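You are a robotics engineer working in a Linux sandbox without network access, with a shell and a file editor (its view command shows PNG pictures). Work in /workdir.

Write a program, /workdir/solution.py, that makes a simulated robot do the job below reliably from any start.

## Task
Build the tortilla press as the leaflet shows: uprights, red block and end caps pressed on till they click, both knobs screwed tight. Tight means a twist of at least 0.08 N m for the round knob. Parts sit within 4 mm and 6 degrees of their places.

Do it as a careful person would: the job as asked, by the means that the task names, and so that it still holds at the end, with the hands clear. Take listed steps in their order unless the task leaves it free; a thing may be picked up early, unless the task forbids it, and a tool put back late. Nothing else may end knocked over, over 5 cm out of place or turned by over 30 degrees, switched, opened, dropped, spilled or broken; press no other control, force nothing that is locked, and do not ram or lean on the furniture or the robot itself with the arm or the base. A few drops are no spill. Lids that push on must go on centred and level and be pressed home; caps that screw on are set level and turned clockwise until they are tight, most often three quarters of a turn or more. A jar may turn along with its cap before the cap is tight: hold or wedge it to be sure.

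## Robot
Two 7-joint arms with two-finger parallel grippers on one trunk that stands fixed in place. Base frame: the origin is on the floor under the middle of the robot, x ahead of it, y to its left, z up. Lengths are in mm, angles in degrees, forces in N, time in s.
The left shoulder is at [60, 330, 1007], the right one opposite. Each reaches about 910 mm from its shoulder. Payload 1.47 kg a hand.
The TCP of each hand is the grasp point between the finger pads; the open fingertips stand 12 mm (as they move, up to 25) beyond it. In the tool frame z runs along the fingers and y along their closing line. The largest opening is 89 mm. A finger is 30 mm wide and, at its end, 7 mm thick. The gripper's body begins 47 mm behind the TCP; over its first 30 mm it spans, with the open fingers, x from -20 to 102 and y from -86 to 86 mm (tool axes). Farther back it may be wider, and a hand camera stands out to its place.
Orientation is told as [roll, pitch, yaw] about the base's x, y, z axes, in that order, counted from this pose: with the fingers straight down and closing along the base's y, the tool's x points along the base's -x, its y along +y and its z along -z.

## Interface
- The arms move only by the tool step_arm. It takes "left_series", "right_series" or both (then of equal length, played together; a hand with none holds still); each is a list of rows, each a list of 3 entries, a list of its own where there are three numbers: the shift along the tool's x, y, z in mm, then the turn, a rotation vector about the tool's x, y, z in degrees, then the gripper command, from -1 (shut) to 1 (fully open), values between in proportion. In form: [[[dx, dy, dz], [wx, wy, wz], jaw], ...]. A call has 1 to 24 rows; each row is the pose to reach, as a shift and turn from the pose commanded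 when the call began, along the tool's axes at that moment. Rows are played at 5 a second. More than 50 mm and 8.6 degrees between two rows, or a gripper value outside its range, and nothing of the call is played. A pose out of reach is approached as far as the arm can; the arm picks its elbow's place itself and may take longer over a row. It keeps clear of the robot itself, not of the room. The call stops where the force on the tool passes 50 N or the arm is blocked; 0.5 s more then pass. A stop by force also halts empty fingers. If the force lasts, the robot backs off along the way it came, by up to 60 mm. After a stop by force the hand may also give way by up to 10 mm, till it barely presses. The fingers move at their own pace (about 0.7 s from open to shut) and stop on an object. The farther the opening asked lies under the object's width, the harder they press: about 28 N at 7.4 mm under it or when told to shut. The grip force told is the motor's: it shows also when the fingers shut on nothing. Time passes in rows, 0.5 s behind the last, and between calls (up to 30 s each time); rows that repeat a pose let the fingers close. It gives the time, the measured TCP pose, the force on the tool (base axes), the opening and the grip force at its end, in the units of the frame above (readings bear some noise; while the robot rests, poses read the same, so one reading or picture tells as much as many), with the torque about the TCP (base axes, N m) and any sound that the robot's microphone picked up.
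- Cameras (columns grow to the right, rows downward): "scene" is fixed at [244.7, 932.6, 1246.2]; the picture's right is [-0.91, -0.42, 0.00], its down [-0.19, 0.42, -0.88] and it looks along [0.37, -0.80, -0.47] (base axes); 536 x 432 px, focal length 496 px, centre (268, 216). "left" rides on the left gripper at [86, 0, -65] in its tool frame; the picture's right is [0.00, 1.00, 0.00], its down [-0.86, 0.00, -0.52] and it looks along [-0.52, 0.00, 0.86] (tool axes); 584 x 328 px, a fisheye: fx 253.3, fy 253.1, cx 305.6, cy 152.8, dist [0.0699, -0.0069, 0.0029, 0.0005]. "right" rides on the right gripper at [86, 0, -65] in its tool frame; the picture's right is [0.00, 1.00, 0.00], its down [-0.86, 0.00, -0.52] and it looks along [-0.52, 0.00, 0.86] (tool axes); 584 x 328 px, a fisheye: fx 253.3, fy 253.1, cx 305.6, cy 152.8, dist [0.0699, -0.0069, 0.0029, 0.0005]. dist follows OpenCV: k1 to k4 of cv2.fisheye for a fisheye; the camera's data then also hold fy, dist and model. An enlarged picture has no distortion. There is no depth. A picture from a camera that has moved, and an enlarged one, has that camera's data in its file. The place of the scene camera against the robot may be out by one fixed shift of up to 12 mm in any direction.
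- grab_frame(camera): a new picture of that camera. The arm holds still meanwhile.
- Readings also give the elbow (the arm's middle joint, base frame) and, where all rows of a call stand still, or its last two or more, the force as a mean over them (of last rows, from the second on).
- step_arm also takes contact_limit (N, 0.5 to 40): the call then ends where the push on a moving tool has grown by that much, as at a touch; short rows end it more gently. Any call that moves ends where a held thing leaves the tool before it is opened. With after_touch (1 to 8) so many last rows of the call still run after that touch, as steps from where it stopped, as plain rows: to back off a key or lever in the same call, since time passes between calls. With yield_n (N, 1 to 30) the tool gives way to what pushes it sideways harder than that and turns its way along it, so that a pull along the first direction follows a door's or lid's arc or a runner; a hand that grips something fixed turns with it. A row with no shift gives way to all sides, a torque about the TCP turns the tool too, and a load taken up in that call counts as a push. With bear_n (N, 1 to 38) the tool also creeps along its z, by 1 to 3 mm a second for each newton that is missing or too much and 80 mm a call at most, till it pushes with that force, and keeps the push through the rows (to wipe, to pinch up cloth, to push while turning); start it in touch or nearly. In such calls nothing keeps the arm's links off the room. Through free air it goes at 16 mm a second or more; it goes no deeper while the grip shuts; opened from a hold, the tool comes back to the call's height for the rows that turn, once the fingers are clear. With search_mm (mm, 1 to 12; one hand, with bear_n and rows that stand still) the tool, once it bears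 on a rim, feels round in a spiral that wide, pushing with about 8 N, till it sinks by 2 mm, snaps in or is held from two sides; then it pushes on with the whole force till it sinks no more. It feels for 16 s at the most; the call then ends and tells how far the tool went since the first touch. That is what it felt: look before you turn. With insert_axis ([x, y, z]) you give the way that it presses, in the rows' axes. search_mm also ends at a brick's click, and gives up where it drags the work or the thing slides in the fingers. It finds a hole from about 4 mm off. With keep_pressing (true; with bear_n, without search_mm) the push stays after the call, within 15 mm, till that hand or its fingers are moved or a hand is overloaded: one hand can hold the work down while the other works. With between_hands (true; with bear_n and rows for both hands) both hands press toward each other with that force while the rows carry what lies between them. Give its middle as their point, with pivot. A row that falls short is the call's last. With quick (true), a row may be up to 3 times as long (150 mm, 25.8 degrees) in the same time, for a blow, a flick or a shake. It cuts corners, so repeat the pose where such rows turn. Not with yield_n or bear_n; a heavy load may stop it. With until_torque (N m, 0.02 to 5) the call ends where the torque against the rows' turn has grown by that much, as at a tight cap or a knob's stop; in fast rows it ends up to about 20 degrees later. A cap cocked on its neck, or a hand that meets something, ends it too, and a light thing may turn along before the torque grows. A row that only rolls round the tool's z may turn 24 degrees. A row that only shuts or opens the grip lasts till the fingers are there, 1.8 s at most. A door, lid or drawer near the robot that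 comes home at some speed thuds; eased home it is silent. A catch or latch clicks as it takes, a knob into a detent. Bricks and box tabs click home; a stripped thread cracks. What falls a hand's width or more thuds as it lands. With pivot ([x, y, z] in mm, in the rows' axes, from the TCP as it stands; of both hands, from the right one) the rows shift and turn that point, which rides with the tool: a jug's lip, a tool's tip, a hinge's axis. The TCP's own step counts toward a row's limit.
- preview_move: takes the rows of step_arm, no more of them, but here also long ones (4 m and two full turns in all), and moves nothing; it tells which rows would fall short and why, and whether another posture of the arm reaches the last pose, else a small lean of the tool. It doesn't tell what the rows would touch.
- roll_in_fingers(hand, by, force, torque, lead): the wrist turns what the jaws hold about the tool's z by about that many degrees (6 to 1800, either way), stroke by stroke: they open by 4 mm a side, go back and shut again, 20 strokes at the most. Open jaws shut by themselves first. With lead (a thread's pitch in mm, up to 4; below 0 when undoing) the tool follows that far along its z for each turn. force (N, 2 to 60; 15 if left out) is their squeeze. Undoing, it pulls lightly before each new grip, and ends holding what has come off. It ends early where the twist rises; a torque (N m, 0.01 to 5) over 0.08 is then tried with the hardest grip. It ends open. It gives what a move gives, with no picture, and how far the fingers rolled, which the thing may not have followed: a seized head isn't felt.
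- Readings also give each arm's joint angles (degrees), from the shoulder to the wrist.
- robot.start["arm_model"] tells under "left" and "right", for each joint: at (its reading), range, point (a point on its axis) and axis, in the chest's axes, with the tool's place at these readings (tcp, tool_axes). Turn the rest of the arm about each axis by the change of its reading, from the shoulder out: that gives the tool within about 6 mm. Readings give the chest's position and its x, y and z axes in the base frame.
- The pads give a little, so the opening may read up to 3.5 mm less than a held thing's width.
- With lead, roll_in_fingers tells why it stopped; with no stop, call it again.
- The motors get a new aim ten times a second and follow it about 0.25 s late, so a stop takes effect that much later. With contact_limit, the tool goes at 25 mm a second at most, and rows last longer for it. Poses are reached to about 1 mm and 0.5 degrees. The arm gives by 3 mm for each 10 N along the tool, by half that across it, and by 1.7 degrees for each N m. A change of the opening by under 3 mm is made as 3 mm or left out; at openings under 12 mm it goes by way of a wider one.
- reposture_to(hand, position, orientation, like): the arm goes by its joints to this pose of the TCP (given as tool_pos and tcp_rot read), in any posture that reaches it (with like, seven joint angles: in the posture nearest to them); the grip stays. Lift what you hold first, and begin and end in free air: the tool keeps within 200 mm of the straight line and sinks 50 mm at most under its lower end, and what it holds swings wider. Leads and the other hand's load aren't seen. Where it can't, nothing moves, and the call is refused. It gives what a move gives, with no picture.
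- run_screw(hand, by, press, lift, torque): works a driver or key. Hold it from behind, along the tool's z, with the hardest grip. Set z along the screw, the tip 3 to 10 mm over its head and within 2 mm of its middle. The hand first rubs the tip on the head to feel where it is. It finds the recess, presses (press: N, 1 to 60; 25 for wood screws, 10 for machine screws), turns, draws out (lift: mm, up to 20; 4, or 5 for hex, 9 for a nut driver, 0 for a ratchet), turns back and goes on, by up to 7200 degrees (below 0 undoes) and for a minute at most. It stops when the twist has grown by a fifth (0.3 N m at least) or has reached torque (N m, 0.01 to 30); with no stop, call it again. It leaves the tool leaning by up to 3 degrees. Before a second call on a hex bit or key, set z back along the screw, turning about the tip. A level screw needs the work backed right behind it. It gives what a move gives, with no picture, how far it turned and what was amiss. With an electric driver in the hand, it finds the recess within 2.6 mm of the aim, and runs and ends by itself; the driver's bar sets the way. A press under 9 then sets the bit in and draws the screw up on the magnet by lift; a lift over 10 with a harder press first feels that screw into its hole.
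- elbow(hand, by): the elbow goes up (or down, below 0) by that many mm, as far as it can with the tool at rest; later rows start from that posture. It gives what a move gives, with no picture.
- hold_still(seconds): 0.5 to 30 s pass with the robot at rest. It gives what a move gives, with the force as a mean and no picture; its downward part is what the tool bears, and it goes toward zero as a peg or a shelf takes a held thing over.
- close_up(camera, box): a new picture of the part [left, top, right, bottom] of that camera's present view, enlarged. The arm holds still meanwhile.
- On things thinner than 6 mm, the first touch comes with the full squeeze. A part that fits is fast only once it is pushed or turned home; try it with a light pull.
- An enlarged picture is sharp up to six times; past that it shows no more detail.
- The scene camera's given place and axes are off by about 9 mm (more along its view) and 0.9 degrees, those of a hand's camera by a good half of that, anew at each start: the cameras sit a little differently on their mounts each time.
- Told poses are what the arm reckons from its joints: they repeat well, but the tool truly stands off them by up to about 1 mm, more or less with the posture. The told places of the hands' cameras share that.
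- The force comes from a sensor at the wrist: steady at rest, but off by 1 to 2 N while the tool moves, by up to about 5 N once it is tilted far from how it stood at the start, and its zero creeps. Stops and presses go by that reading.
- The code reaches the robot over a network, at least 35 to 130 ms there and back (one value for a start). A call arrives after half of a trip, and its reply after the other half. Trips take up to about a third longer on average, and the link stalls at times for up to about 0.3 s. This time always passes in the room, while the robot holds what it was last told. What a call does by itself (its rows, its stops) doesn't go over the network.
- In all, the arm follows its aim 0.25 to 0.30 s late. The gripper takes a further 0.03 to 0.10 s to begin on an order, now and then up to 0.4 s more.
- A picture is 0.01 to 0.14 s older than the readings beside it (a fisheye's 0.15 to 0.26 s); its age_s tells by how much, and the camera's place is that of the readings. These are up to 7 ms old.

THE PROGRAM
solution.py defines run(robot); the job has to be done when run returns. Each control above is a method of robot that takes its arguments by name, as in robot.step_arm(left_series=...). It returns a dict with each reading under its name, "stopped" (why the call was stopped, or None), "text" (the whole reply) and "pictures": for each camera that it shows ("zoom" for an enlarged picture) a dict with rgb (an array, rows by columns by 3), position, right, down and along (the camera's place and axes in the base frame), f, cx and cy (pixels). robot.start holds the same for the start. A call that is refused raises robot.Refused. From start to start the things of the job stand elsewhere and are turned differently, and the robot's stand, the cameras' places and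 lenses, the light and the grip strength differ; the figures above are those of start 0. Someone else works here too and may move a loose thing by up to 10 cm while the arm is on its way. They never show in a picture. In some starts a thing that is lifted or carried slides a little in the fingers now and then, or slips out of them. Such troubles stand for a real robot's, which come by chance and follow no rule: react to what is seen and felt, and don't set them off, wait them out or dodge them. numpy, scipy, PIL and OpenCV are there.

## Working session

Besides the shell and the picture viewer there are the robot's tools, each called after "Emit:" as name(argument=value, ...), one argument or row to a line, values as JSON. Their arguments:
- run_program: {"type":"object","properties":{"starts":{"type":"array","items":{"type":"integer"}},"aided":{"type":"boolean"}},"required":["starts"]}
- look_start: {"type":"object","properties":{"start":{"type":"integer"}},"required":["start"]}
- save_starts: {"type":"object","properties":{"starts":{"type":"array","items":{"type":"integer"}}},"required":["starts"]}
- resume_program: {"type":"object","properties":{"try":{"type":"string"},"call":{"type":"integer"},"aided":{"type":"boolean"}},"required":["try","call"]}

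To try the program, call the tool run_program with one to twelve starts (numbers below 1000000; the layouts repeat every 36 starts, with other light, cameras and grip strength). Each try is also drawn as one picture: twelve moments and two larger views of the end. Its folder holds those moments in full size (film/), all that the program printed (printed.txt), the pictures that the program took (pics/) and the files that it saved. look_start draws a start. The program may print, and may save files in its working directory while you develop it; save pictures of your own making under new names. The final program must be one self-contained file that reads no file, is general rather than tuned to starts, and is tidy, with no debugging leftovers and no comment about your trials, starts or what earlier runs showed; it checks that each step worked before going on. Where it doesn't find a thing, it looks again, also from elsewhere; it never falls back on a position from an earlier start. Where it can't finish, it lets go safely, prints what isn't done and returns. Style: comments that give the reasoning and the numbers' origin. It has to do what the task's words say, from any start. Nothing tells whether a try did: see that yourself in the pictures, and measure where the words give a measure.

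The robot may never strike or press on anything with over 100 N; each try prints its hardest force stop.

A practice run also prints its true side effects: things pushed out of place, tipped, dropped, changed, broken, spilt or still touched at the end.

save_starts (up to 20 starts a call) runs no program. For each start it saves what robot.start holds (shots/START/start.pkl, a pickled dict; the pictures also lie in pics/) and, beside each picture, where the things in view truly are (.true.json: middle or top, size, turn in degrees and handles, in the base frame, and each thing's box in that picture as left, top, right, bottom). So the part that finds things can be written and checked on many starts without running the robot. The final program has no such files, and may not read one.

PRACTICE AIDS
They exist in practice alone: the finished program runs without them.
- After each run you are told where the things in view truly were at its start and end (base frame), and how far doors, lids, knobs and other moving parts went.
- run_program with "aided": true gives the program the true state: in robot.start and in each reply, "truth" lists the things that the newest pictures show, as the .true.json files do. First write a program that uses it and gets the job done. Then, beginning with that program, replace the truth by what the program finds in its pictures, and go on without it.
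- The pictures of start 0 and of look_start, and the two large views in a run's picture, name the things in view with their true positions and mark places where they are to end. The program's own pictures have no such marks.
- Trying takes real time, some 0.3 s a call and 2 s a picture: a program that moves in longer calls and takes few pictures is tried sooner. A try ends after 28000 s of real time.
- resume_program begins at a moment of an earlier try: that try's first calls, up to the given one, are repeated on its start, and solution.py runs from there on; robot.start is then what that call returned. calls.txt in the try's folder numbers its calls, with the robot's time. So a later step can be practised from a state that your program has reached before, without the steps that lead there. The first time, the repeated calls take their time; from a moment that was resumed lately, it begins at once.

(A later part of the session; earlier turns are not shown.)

```bash
cd /workdir && wc -l src/* && cat src/a_geom.py src/e_arm.py
```

```text
    93 src/a_geom.py
   125 src/b_shape.py
   245 src/c_parts.py
   229 src/d_vision.py
   226 src/e_arm.py
   157 src/f_bench.py
   198 src/g_plan.py
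   271 src/h_find.py
   619 src/i_hands.py
    95 src/j_base.py
   260 src/k_job.py
  2518 total
import contextlib
import copy
import functools
import itertools

import cv2
import numpy as np
from scipy.linalg import block_diag
from scipy.optimize import least_squares
from scipy.spatial.transform import Rotation

# ----------------------------------------------------------------------------
# Poses: 4 x 4 matrices, lengths in mm, angles in degrees
# ----------------------------------------------------------------------------
X, Y, Z = AXES = np.eye(3)


def vec(*values):
    return np.array(values, float)


def unit(v):
    return v / np.maximum(np.linalg.norm(v, axis=-1, keepdims=True), 1e-9)


def turn(axis, degrees):
    return Rotation.from_rotvec(np.asarray(axis, float) * degrees, degrees=True).as_matrix()


def pose(position=(0, 0, 0), rotation=None):
    T = np.eye(4)
    T[:3, 3] = position
    if rotation is not None:
        T[:3, :3] = rotation
    return T


def inv(T):
    return pose(-T[:3, :3].T @ T[:3, 3], T[:3, :3].T)


def apply(T, points):
    return np.asarray(points, float) @ T[:3, :3].T + T[:3, 3]


def apply_each(stack, points):
    """The points under each pose of a stack."""
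    return np.asarray(points, float) @ stack[:, :3, :3].transpose(0, 2, 1) + stack[:, None, :3, 3]


def shifted(T, offset):
    """T moved by an offset that is given in the outer frame."""
    return pose(offset) @ T


def nudged(T, step):
    """T moved by step[:3] and turned about its own origin by step[3:], in the outer axes."""
    return pose(T[:3, 3] + step[:3], turn(step[3:], 1) @ T[:3, :3])


def rotvec(R):
    return Rotation.from_matrix(R).as_rotvec(degrees=True)


def difference(A, B):
    """The step that nudges B into A."""
    return np.r_[A[:3, 3] - B[:3, 3], rotvec(A[:3, :3] @ B[:3, :3].T)]


def gap(A, B):
    """Distance and angle between two poses."""
    step = difference(A, B)
    return np.linalg.norm(step[:3]), np.linalg.norm(step[3:])


def angle(a, b):
    return np.degrees(np.arccos(np.clip(unit(a) @ unit(b), -1, 1)))


def heading(v):
    return np.degrees(np.arctan2(v[1], v[0]))


def wrap(degrees):
    return (degrees + 180) % 360 - 180


def aligning(a, b):
    """The smallest rotation that takes direction a to direction b."""
    axis = np.cross(a, b)
    if np.linalg.norm(axis) < 1e-6:
        axis = np.cross(a, X if abs(unit(a)[0]) < 0.9 else Y)
    return turn(unit(axis), angle(a, b))


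# ----------------------------------------------------------------------------
# The arms
# ----------------------------------------------------------------------------
DOWN = np.diag([-1.0, 1.0, -1.0])   # the tool's axes at roll, pitch and yaw 0
UPPER_ARM, FOREARM = 297.7, 351.2   # these four lengths are those of robot.start["arm_model"]
WRIST_BACK, WRIST_ASIDE = 247.0, 76.0
WRIST_RADIUS = 52.0


class Trouble(Exception):
    """A step did not work out."""


def hand_rotation(twist, swing=(0, 0, 0)):
    """The fingers down and turned by twist about the vertical, then swung by a level rotation vector."""
    return turn(swing, 1) @ turn(Z, twist) @ DOWN


def twist_and_swing(R):
    swing = aligning(-Z, R[:, 2])
    return heading(swing.T @ R @ DOWN @ X), rotvec(swing)


class Arm:
    def __init__(self, link, side):
        self.link, self.side = link, side
        self.sign = 1 if side == "left" else -1
        start = link.robot.start
        self.model, self.chest = start["arm_model"][side], pose(start["chest position"], np.array(start["chest axes"]).T)
        self.shoulder = apply(self.chest, self.model["point"][0])
        self.lens = {key: start["pictures"][side][key] for key in ("f", "fy", "cx", "cy", "dist")}
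        self.picture_size = start["pictures"][side]["rgb"].shape[1::-1]
        self.mount_error = np.eye(4)
        self.white = np.float32([1.07, 1.02, 0.91])     # warm daylight, until the disc has been seen
        self.asked_opening = FULL_OPENING
        self.held, self.in_hand, self.width = None, None, 0.0   # a Thing, its pose in the tool frame, the opening
        self.taken_from = None
        self.busy = False

    def reading(self, name):
        return np.array(self.link.last[f"{self.side}_{name}"], float)

    @property
    def pose(self):
        R = Rotation.from_euler("xyz", self.reading("tcp_rot"), degrees=True).as_matrix()
        return pose(self.reading("tool_pos"), R @ DOWN)

    @property
    def opening(self):
        return float(self.reading("opening"))

    @property
    def force(self):
        return self.reading("contact_force")

    @property
    def roll(self):
        return -self.sign * self.reading("joint angles")[6]

    @property
    def other(self):
        return self.link.arms[self.sign > 0]

    def balls(self):
        """Hand and forearm, roughly, for the other hand to keep clear of: x, y, z and radius."""
        hand = np.array([(0, 0, 8, 24), (0, 0, -20, 34), (0, 30, -55, 38), (0, -30, -55, 38), (0, 0, -110, 60),
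                         (0, 0, -170, 48), (0, 0, -220, 48), (0, 0, -270, 48), (90, 0, -72, 24), (55, 0, -100, 20)], float)
        wrist = apply(self.links(self.reading("joint angles"))[5], self.model["point"][5])
        forearm = np.c_[np.linspace(wrist, self.reading("elbow"), 7), np.full(7, WRIST_RADIUS)]
        return np.r_[np.c_[apply(self.pose, hand[:, :3]), hand[:, 3]], forearm]

    def posture(self, tools):
        """For a stack of tool poses: the share of the arm's length needed, the last joint's angle
        (about the tool's z, 0 with the camera away from the shoulder) and the wrist's place."""
        z, hub = tools[..., :3, 2], tools[..., :3, 3] - WRIST_BACK * tools[..., :3, 2]
        out = hub - self.shoulder
        ahead = unit(np.cross(z, np.cross(Z, out)))
        wrist = hub - WRIST_ASIDE * ahead
        stretch = np.linalg.norm(wrist - self.shoulder, axis=-1) / (UPPER_ARM + FOREARM)
        x = tools[..., :3, 0]
        return stretch, np.degrees(np.arctan2((np.cross(ahead, x) * z).sum(-1), (ahead * x).sum(-1))), wrist

    def links(self, angles):
        """How each link stands at these joint angles, against the model."""
        model = self.model
        turns = turn(unit(np.array(model["axis"])), (angles - model["at"])[:, None])
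        joints = [pose(point - R @ point, R) for point, R in zip(np.array(model["point"]), turns)]
        return list(itertools.accumulate(joints, np.matmul, initial=self.chest))

    def tool_at(self, angles):
        """The tool's pose at these joint angles, to about 6 mm."""
        return self.links(angles)[-1] @ pose(self.model["tcp"], np.array(self.model["tool_axes"]).T)

    def angles_for(self, T):
        """Joint angles that reach T with the elbow up and all joints well inside their ranges, or None."""
        low, high = np.array(self.model["range"]).T
        easy = vec(-self.sign * heading(T[:3, 3] - self.shoulder), 10, 0, 100, 0, 70, 0)
        weights = 1 / vec(600, 900, 400, 3000, 1000, 1500, 3000)

        def misfit(angles):
            tight = np.maximum(np.maximum(low + 25 - angles, angles - high + 25), 0)
            return np.r_[difference(self.tool_at(angles), T) * (0.1, 0.1, 0.1, 0.5, 0.5, 0.5), (angles - easy) * weights, tight / 60]

        fits = [least_squares(misfit, easy + (0, 0, 0, 0, 0, bend, roll), bounds=(low + 3, high - 3), max_nfev=40)
                for bend in (0, -90) for roll in (-120, 0, 120)]
        best = min(fits, key=lambda result: result.cost)
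        return best.x if np.abs(best.fun[:6]).max() < 0.5 else None

    def within_reach(self, T):
        """T, drawn level toward the shoulder if it needs over 95 % of the arm's length."""
        while self.posture(T)[0] > 0.95:
            T = shifted(T, 4 * unit((self.shoulder - self.posture(T)[2]) * (1, 1, 0.3)))
        return T

    def rows(self, poses):
        local = [inv(self.pose) @ T for T in poses]
        jaw = float(np.clip(2 * self.asked_opening / FULL_OPENING - 1, -1, 1))
        return [[T[:3, 3].tolist(), rotvec(T[:3, :3]).tolist(), jaw] for T in local]

    def follow(self, poses, **options):
        """Plays poses, one a row, and tells why the arm stopped short, if it did."""
        for k in range(0, len(poses), 22):
            chunk = list(poses[k:k + 22])
            # The arm ends a little off its aim; a row more keeps the first step of a call legal.
            chunk = line_poses(self.pose, chunk[0], 49, 8.4) + chunk[1:]
            if len(chunk) > 24:
                return "it fell short"
            stopped = self.link.call("step_arm", **{self.side + "_series": self.rows(chunk)}, **options)["stopped"]
            self.check_hold()
            if stopped:
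                return stopped
        return None

    def move(self, T, step=45, **options):
        return self.follow(line_poses(self.pose, T, step), **options)

    def shift(self, offset, step=45, **options):
        return self.move(shifted(self.pose, offset), step, **options)

    def stay(self, count=1, **options):
        return self.link.call("step_arm", **{self.side + "_series": self.rows([self.pose] * count)}, **options)

    def grip(self, opening):
        self.asked_opening = opening
        self.stay()

    def check_hold(self):
        """Held parts are 18 mm wide at least, and the fingers shut as soon as one is gone."""
        if self.held and self.opening < self.width - 4:
            thing, self.held = self.held, None
            thing.sure = False
            raise Trouble(f"the {thing.shape.name} slipped out of the fingers")

    def reaches(self, poses):
        """Whether the arm, from its present posture, can follow these poses."""
        kept = [poses[k] for k in np.unique(np.linspace(0, len(poses) - 1, 24).round().astype(int))]
        return "fall short" not in self.link.call("preview_move", **{self.side + "_series": self.rows(kept)})["text"]

    @property
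    def contorted(self):
        """The arm picks its elbow's place as it goes, and in time winds its first and third joints against each other."""
        angles = np.abs(self.reading("joint angles"))
        return angles[0] > 125 or angles[2] > 100 or angles[4] > 135 or self.reading("elbow")[2] < self.shoulder[2]

    def reposture(self, T, angles):
        """Goes to T by the joints, in the posture nearest to the angles; tells whether there was a way."""
        orientation = Rotation.from_matrix(T[:3, :3] @ DOWN).as_euler("xyz", degrees=True).tolist()
        try:
            self.link.call("reposture_to", hand=self.side, position=T[:3, 3].tolist(), orientation=orientation, like=angles.tolist())
        except Trouble:
            return False
        self.check_hold()
        return True

    def look(self, point, radius):
        """An enlarged picture of so many mm around a point."""
        if self.link.moved:     # a picture is up to 0.26 s old, and the arm settles for some tenths more
            self.link.call("hold_still", seconds=0.5)
        q = apply(inv(self.pose @ CAMERA_MOUNT @ self.mount_error), point)
        x, y = q[:2] / max(q[2], 30)
        half = float(np.clip(radius * np.linalg.norm(q) / max(q[2], 30) ** 2, 0.2, 0.9))
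        # The picture comes square, as wide as the box, so a flat box can reach past the fisheye's top.
        lens = self.lens
        K = np.array([[lens["f"], 0, lens["cx"]], [0, lens["fy"], lens["cy"]], [0, 0, 1]])
        ends = cv2.fisheye.distortPoints(np.array([[[x - half, y], [x + half, y]]]), K, vec(*lens["dist"]))[0]
        width, height = self.picture_size
        left = int(np.clip(ends[0, 0], 0, width - 60))
        right = int(np.clip(ends[1, 0], left + 60, width))
        row = int(np.clip(ends[:, 1].mean(), 8, height - 8))
        reply = self.link.call("close_up", camera=self.side, box=[left, row - 8, right, row + 8])
        return View(reply["pictures"]["zoom"], self)


def line_poses(A, B, step, degrees=8.0):
    """Even steps from A to B, without A."""
    way = difference(B, A)
    count = int(max(1, np.ceil(np.linalg.norm(way[:3]) / step), np.ceil(np.linalg.norm(way[3:]) / degrees)))
    return [nudged(A, way * k / count) for k in range(1, count + 1)]


class Link:
    """Makes the calls and keeps the newest readings."""

    def __init__(self, robot):
        self.robot, self.last, self.moved = robot, robot.start, False
        self.clicks = 0
        self.arms = [Arm(self, "left"), Arm(self, "right")]

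    def call(self, name, **arguments):
        try:
            reply = getattr(self.robot, name)(**arguments)
        except self.robot.Refused as refusal:
            log("REFUSED", name, refusal)  # DEBUG
            raise Trouble(f"{name} was refused: {refusal}") from refusal
        if "left_tool_pos" in reply:
            self.last = reply
            for arm in self.arms:
                if arm.held:
                    arm.held.T = arm.pose @ arm.in_hand
        if name != "preview_move":
            self.moved = name not in ("hold_still", "close_up")
        self.clicks += any(line.startswith("heard") and "snap" in line for line in reply["text"].splitlines())
        trace_call(self, name, arguments, reply)  # DEBUG
        return reply
```

```bash
cd /workdir && cat src/f_bench.py src/g_plan.py
```

```text
# ----------------------------------------------------------------------------
# The bench: what lies where, and how much room it leaves
# ----------------------------------------------------------------------------
FAR = 60.0      # room beyond this many mm is of no interest
FLAT_THINGS = (PLATE_BOARD, LEVER_BOARD, CLUTTER)
MARGIN = 12.0   # kept round the bulky parts of the hand, which are modelled roughly


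class Thing:
    def __init__(self, shape, T):
        self.shape, self.T = shape, T
        self.seat = None    # its pose in the press frame, once it is mounted
        self.sure = False   # whether it has been seen from near by to lie so

    @property
    def middle(self):
        return apply(self.T, self.shape.middle)


class Bench:
    def __init__(self):
        self.things, self.table = [], 0.0
        self.phantoms = []      # shapes and places that a near look did not bear out

    def every(self, *shapes):
        return [thing for thing in self.things if thing.shape in shapes]

    def loose(self, shape):
        return [thing for thing in self.every(shape) if thing.seat is None]

    @property
    def mounted(self):
        return [thing for thing in self.things if thing.seat is not None]

    @property
    def frame(self):
        """The base and the uprights in it: they stand rigidly together, while the other parts have play."""
        return [thing for thing in self.mounted if thing.shape in (BASE, CHEEK, POST)]

    @property
    def press(self):
        """The press frame."""
        return self.every(BASE)[0].T

    @press.setter
    def press(self, T):
        for thing in self.mounted:
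            thing.T = T @ thing.seat

    def screens(self, skip, near):
        """The things that may hide something near a point from a camera above."""
        return [(thing.shape, thing.T) for thing in self.things if thing not in skip and thing.shape not in FLAT_THINGS
                and np.linalg.norm(thing.middle - near) < thing.shape.radius + 190]

    def room(self, points, skip=(), table=True):
        """How far each point is from the nearest thing."""
        flat = points.reshape(-1, 3)
        room = flat[:, 2] - self.table if table else np.full(len(flat), 2 * FAR)
        for thing in self.things:
            if thing not in skip:
                corners = apply(thing.T, thing.shape.corners)
                near = np.flatnonzero(((flat > corners.min(0) - 2 * FAR) & (flat < corners.max(0) + 2 * FAR)).all(1))
                room[near] = np.minimum(room[near], thing.shape.distance(apply(inv(thing.T), flat[near])))
        return room.reshape(points.shape[:-1])

    def hand_room(self, arm, tools, opening, skip=(), now=False):
        """The least room round the hand and its wrist, for a stack of tool poses.
        The other hand counts if it is at work, or if the move is to be made now."""
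        balls = hand_balls(opening)
        points = np.concatenate([apply_each(tools, balls[:, :3]), arm.posture(tools)[2][:, None]], 1)
        radii = np.r_[balls[:, 3] + MARGIN * balls[:, 4], WRIST_RADIUS + MARGIN]
        room = self.room(points, skip) - radii
        if now or arm.other.busy:
            for ball in arm.other.balls():
                room = np.minimum(room, np.linalg.norm(points - ball[:3], axis=-1) - ball[3] - radii)
        return np.minimum(room.min(1), FAR)

    def path_room(self, arm, poses):
        """The least room round the hand and what it holds, along a path."""
        tools, skip = np.array(poses), [arm.held]
        room = self.hand_room(arm, tools, max(arm.opening, arm.asked_opening), skip, now=True).min()
        if arm.held:
            outline = apply(arm.in_hand, np.r_[arm.held.shape.corners, arm.held.shape.samples[::3, :3]])
            room = min(room, self.room(apply_each(tools, outline), skip).min())
        return room


def ways(bench, arm, T):
    """Free paths to T: near by, straight there; else up, across and down, as low as leaves 25 mm of room,
    with the hand twisting the short way round or the long one."""
    start = arm.pose
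    distance, turning = gap(T, start)
    straight = line_poses(start, T, 15, 5)
    ends = min(bench.path_room(arm, [start]), bench.path_room(arm, [T]))
    if distance < 160 and turning < 30 and bench.path_room(arm, straight) > min(ends - 1, 20):
        yield line_poses(start, T, 45)
    (twist, swing), (last_twist, last_swing) = twist_and_swing(start[:3, :3]), twist_and_swing(T[:3, :3])
    short = wrap(last_twist - twist)
    # A far move stays 130 mm up, over things that may have been moved or missed.
    lowest = max(start[2, 3], T[2, 3], bench.table + 130 * (distance > 200))
    for by in sorted((short, short - 360 * np.sign(short)), key=lambda by: (abs(arm.roll - by) > 190, abs(by))):
        count = int(max(distance / 40, np.hypot(by, np.linalg.norm(last_swing - swing)) / 7.5) + 1)
        level = [pose(start[:3, 3] + s * (T - start)[:3, 3], hand_rotation(twist + s * by, swing + s * (last_swing - swing)))
                 for s in np.linspace(0, 1, count + 1)]
        for height in lowest + np.arange(0, 330, 30):
            across = [arm.within_reach(shifted(P, (height - P[2, 3]) * Z)) for P in level]
            if bench.path_room(arm, across) > 25:
                yield line_poses(start, across[0], 45)[:-1] + across + line_poses(across[-1], T, 45)
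                break


def unwind(bench, arm, T):
    """Takes the arm by its joints to an easy posture over T. The tool may then sink by 50 mm and stray sideways,
    so this is done well above everything; and in steps, if it would stray too far."""
    def raised(P):
        return arm.within_reach(shifted(P, max(bench.table + 240 - P[2, 3], 0) * Z))

    log("unwind", arm.side, arm.reading("joint angles"), bool(arm.held))  # DEBUG
    easy = arm.angles_for(T)
    if easy is None:
        raise Trouble(f"the {arm.side} arm has no posture for its place")
    arm.move(raised(arm.pose))
    first = arm.reading("joint angles")
    if not arm.reposture(raised(T), easy):
        for angles in np.linspace(first, easy, int(np.abs(easy - first).max() / 45) + 2)[1:]:
            if bench.path_room(arm, [raised(arm.tool_at(angles))]) > 40:
                arm.reposture(raised(arm.tool_at(angles)), angles)


def travel(bench, arm, T, then=None):
    """Takes the tool to T, in a posture that also lets it go on to a further pose, with some turn to spare."""
    further = [] if then is None else [then @ pose(rotation=turn(Z, spare)) for spare in (0, 5, -5)]
    for unwound in (False, True):
        if unwound:
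            unwind(bench, arm, T)
        elif arm.contorted and not arm.held and gap(T, arm.pose)[0] > 160:
            continue
        for poses in ways(bench, arm, T):
            if arm.reaches(poses + further):
                stopped = arm.follow(poses)
                if stopped:
                    raise Trouble(f"the {arm.side} hand was stopped on its way: {stopped}")
                if max(gap(arm.pose, T)) < 6 and not (further and arm.contorted and not arm.held and not unwound):
                    return
                log("travel: short", gap(arm.pose, T), arm.reading("joint angles"))  # DEBUG
                break
    raise Trouble(f"the {arm.side} hand finds no way to its place")


def park(bench, arm):
    """Takes a hand out to its own side, clear of the other arm's work."""
    place = vec(360, arm.sign * 470, bench.table + 290)
    if np.linalg.norm(arm.pose[:3, 3] - place) > 30:
        options = np.array([pose(place, hand_rotation(twist)) for twist in range(0, 360, 10)])
        travel(bench, arm, options[np.argmin(np.abs(arm.posture(options)[1] - np.clip(arm.roll, -110, 110)))])


# ----------------------------------------------------------------------------
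# Choosing a grasp, and a place to lay a part down where one grasp will not do
# ----------------------------------------------------------------------------
LEAN_LIMIT = 62     # beyond this the wrist comes down to the table
REGRASP_COST = 5    # all costs are about 1 for what is a little awkward
APPROACH = 36.0     # the fingers come and go along their length over this distance


class Grasps:
    """All ways to hold a shape, as tool poses in its frame; [k, t] is way k on its twin t."""

    def __init__(self, shape):
        tools, self.widths, costs, contacts = [], [], [], []
        for axis, width, points in shape.holds:
            tip = tip_reach(width)
            pad = np.array([(x, width / 2 - 1.2, tip - z) for x in np.arange(-13.5, 14, 3) for z in np.arange(1.5, 39, 3)])
            balls = hand_balls(width + 8)
            sides = (1,) if shape is KNOB else (1, -1)      # a knob's twins hold the other side already
            for point, a, past, side in itertools.product(points, range(0, 360, 15), (-6, -3, 0, 3, 6.5, 12, 18), sides):
                z = turn(axis, a) @ np.roll(axis, 1)
                G = pose(point + (past - tip) * z, np.array([np.cross(side * axis, z), side * axis, z]).T)
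                touching = apply(G, pad[shape.distance(apply(G, pad)) < 0] * (1, 0, 1))
                area = 9 * len(touching)
                if area < 80 or (shape.distance(apply(G, balls[:, :3])) - balls[:, 3] - 4 * balls[:, 4]).min() < 3:
                    continue
                contact = touching.mean(0)
                # Two pads of 28 N at a friction of 0.5 hold 28 N mm for each mm that the contact spreads.
                spread = np.linalg.norm(touching - contact, axis=1).mean()
                strain = 0.01 * shape.grams * (np.linalg.norm(contact - shape.middle) + 5) / (28 * spread)
                tools.append(G), self.widths.append(width), contacts.append(apply(inv(G), contact))
                costs.append(250 / area + 4 * strain)
        self.tools = np.array(shape.twins)[None] @ np.array(tools)[:, None]
        self.widths, self.costs, self.contacts = np.array(self.widths), np.array(costs), np.array(contacts)


grasps_of = functools.cache(Grasps)


def lean(tools):
    return np.degrees(np.arccos(np.clip(-tools[..., 2, 2], -1, 1)))


def arm_cost(arm, tools, lean_limit=LEAN_LIMIT):
    """Grows as the hand leans, the arm nears its full length or folds up, and the last joint nears its stop."""
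    stretch, roll, wrist = arm.posture(tools)
    cost = (lean(tools) / 45) ** 2 + (np.maximum(stretch - 0.86, 0) / 0.06) ** 2 + (np.maximum(0.5 - stretch, 0) / 0.1) ** 2
    cost += (np.maximum(np.abs(roll) - 120, 0) / 40) ** 2
    cost += (np.maximum(-arm.sign * wrist[..., 1] - 0.5 * (wrist[..., 0] - 250), 0) / 80) ** 2     # across the trunk
    cost += (np.maximum(290 - np.hypot(wrist[..., 0], 0.7 * wrist[..., 1]), 0) / 25) ** 2           # close before it
    if arm.other.busy:  # seen from above, the two arms have to stay apart from the shoulders to the hands
        def outline(arm, tools):
            hub = tools[..., :2, 3] - WRIST_BACK * tools[..., :2, 2]
            return hub[..., None, :] + np.linspace(0, 0.7, 6)[:, None] * (arm.shoulder[:2] - hub)[..., None, :]

        apart = np.linalg.norm(outline(arm, tools)[..., None, :] - outline(arm.other, arm.other.pose), axis=-1).min((-1, -2))
        cost += (np.maximum(210 - apart, 0) / 20) ** 2
    return np.where((lean(tools) > lean_limit) | (stretch > 0.965) | (stretch < 0.36), np.inf, cost)


def hand_cost(bench, arm, tools, widths, play, thing, lean_limit=LEAN_LIMIT, way_in=None):
    """The cost of each tool pose with the fingers open by play round the thing, and of getting there
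    along the fingers. The thing itself is left out; with way_in, the shut hand also comes that way."""
    cost = arm_cost(arm, tools, lean_limit)
    if way_in is not None:
        cost = np.maximum(cost, arm_cost(arm, pose(-way_in) @ tools, lean_limit))
    for width in np.unique(widths):
        room = np.full(len(tools), FAR)
        moves = [(width, 0 * Z, 0), (width + play, 0 * Z, 0), (width + play, 0 * Z, APPROACH / 2), (width + play, 0 * Z, APPROACH)]
        for opening, offset, back in moves + ([] if way_in is None else [(width, -way_in, 0)]):
            left = np.flatnonzero((widths == width) & np.isfinite(cost) & (room > 1.5))
            if len(left):
                there = pose(offset) @ tools[left] @ pose((0, 0, -back))
                room[left] = np.minimum(room[left], bench.hand_room(arm, there, opening, [thing]))
        cost += np.where(widths != width, 0, np.where(room > 1.5, 2.5 / np.maximum(room, 1), np.inf))
    return cost


class Goal:
    """A pose for a part, the way in which it gets there, how far the hand may lean there,
    and the point of the part that the hand's camera should see meanwhile."""

    def __init__(self, T, way_in=-20 * Z, lean_limit=LEAN_LIMIT, watch=None):
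        self.T, self.way_in, self.lean_limit, self.watch = T, way_in, lean_limit, watch

    def costs(self, bench, arm, thing, tools, widths):
        """For tool poses in the part's frame, with a last axis for its twins."""
        stack, widths = (self.T @ tools).reshape(-1, 4, 4), np.repeat(widths, tools.shape[-3])
        cost = hand_cost(bench, arm, stack, widths, RELEASE_PLAY, thing, self.lean_limit, self.way_in)
        if self.watch is not None:
            sight = np.einsum("nji,nj->ni", stack[:, :3, :3], apply(self.T, self.watch) - stack[:, :3, 3]) - CAMERA_MOUNT[:3, 3]
            off_axis = np.abs(np.degrees(np.arctan2(-sight[:, 0], sight[:, 2])) - 32)     # it sees from -5 to 68 degrees
            cost += np.minimum((np.maximum(off_axis - 32, 0) / 5) ** 2, 4)
            spot, eyes = apply(self.T, self.watch) - self.way_in, (stack @ CAMERA_MOUNT)[:, :3, 3] - self.way_in
            cost += 2 * ~in_sight(eyes, spot, bench.screens([thing], spot))
        return cost.reshape(tools.shape[:-2])


RELEASE_PLAY = 9


def resting(shape, up, yaw, spot):
    """The pose of a shape that lies on a spot with its direction up pointing upward."""
    R = turn(Z, yaw) @ aligning(up, Z)
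    return pose(np.r_[spot[:2] - (R @ shape.middle)[:2], spot[2] - (shape.corners @ R.T)[:, 2].min()], R)


def free_spot(bench, thing):
    """The roomiest flat place for a part, on the base's disc, a board or the table between them."""
    spots = [bench.press[:3, 3]]
    for board in bench.every(PLATE_BOARD, LEVER_BOARD):
        inset = min(thing.shape.radius, 70) + 5
        spots += [apply(board.T, (x, y, 0)) for x in np.linspace(inset - 165, 165 - inset, 9)
                  for y in np.linspace(inset - 120, 120 - inset, 7)]
    spots = np.array(spots)
    flats = bench.every(PLATE_BOARD, LEVER_BOARD, BASE)
    room = bench.room(spots + 15 * Z, flats + [thing], table=False) - thing.shape.radius
    for board in flats:
        for low, high in board.shape.boxes[1:]:
            room = np.minimum(room, np.linalg.norm(spots - apply(board.T, (low + high) / 2), axis=1) - 25 - thing.shape.radius)
    # Both the part's own side and a point 540 mm ahead, where a hand can lean every way, are near.
    handy = vec(540, np.clip(thing.middle[1], -330, 330), 0)
    return spots[np.argmax(np.minimum(room, 60) - 0.15 * np.linalg.norm((spots - handy)[:, :2], axis=1))]


def stopovers(bench, thing):
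    """The poses in which a part can be laid on the free spot. A long one may fit there only some ways round."""
    shape, spot = thing.shape, free_spot(bench, thing)
    # One grip turns a part by 90 degrees, and a knob on its head needs 107. Let go level, it sinks by the rest itself.
    ups = shape.rests + [Y] * int(shape is KNOB and thing.T[2, 2] < -0.5)
    poses = np.array([resting(shape, up, yaw, spot) for up in ups
                      for yaw in (range(0, 360, 30) if abs(up[2]) < 1 or len(shape.twins) < 24 else [0])])
    room = bench.room(apply_each(poses, shape.samples[::2, :3]) + 5 * Z, [thing]).min(1)
    return [Goal(T) for T in poses[room >= min(room.max(), 3)]]


def pick_options(bench, arm, thing, skew):
    """For each way to hold the thing: the cost of taking it so, the tool pose and the opening to come with.
    skew turns the hand out of true, about the vertical and about the level line along the pads;
    the shutting fingers then turn the part, which lets the arm reach a part that lies across, far away."""
    grasps = grasps_of(thing.shape)
    count, twins = grasps.tools.shape[:2]
    tools, widths = (thing.T @ grasps.tools).reshape(-1, 4, 4), np.repeat(grasps.widths, twins)
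    plays = [(16, 0), (9, 1.5)]
    if any(skew):
        contacts = np.einsum("nij,nj->ni", tools[:, :3, :3], np.repeat(grasps.contacts, twins, 0)) + tools[:, :3, 3]
        R = turn(Z, skew[0]) @ turn(unit(np.cross(Z, tools[:, :3, 1])), skew[1])
        tools[:, :3, 3] = contacts + np.einsum("nij,nj->ni", R, tools[:, :3, 3] - contacts)
        tools[:, :3, :3] = R @ tools[:, :3, :3]
        plays = [(14 + 0.75 * abs(skew[0]) + 0.3 * abs(skew[1]), 2 + 0.1 * abs(skew[0]) + 0.2 * abs(skew[1]))]
    costs = np.array([hand_cost(bench, arm, tools, widths, play, thing) + extra for play, extra in plays])
    best = costs.min(0).reshape(count, twins).argmin(1) + twins * np.arange(count)
    openings = widths + np.array(plays)[costs.argmin(0), 0]
    return costs.min(0)[best] + grasps.costs, tools[best], openings[best], grasps.tools.reshape(-1, 4, 4)[best]


class Plan:
    def __init__(self, cost, arm, thing, tool, opening, grasp, width, goal):
        self.cost, self.arm, self.thing, self.opening, self.width, self.goal = cost, arm, thing, opening, width, goal
        self.tool = inv(thing.T) @ tool     # where the tool goes, in the part's frame
        self.in_hand = inv(grasp)           # where the part then is, in the tool frame


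def plan_move(bench, arms, things, goal, shun=(), stops=True):
    """The cheapest first move of one of the things toward the goal, with up to two stopovers; or None.
    shun: tool poses that have failed."""
    grasps = grasps_of(things[0].shape)
    picks = functools.cache(functools.partial(pick_options, bench))

    def place_costs(place, thing):
        return np.array([place.costs(bench, arm, thing, grasps.tools, grasps.widths).min(1) for arm in arms])

    def cheapest(things, targets, skews):
        plans = []
        for thing, (a, arm), skew in itertools.product(things, enumerate(arms), skews):
            cost, tools, openings, holds = picks(arm, thing, skew)
            for failed in shun:     # a trace over 2.9 is a turn of under 18 degrees
                cost = cost + 6 * (np.einsum("nij,ij->n", tools[:, :3, :3], failed[:3, :3]) > 2.9)
            for place, costs, rest in targets:
                k = np.argmin(cost + costs[a])
                plans.append(Plan(cost[k] + costs[a, k] + rest, arm, thing, tools[k], openings[k], holds[k], grasps.widths[k], place))
        return min(plans, key=lambda plan: plan.cost)

    direct = (goal, place_costs(goal, things[0] if len(things) == 1 else None), 0)
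    plan = cheapest(things, [direct], [(0, 0)])
    if plan.cost > REGRASP_COST + 4 and stops:
        thing = min(things, key=lambda thing: (min(picks(arm, thing, (0, 0))[0].min() for arm in arms), thing.middle[0]))
        places = stopovers(bench, thing)
        costs = np.array([place_costs(place, thing) for place in places])
        rest = (costs + direct[1] + grasps.costs).min((1, 2)) + REGRASP_COST
        hops = np.array([(costs + c + grasps.costs).min((1, 2)) for c in costs]) + REGRASP_COST
        targets = [direct, *zip(places, costs, np.minimum(rest, (hops + rest).min(1)))]
        plan = min(plan, cheapest([thing], targets, [(0, 0)]), key=lambda plan: plan.cost)
        if not np.isfinite(plan.cost) or arm_cost(plan.arm, plan.thing.T @ plan.tool) > 4:
            skews = list(itertools.product((0, -12, 12, -24, 24), (0, -10, 10)))
            plan = min(plan, cheapest([thing], targets, skews), key=lambda plan: plan.cost)
    return plan if np.isfinite(plan.cost) else None
```

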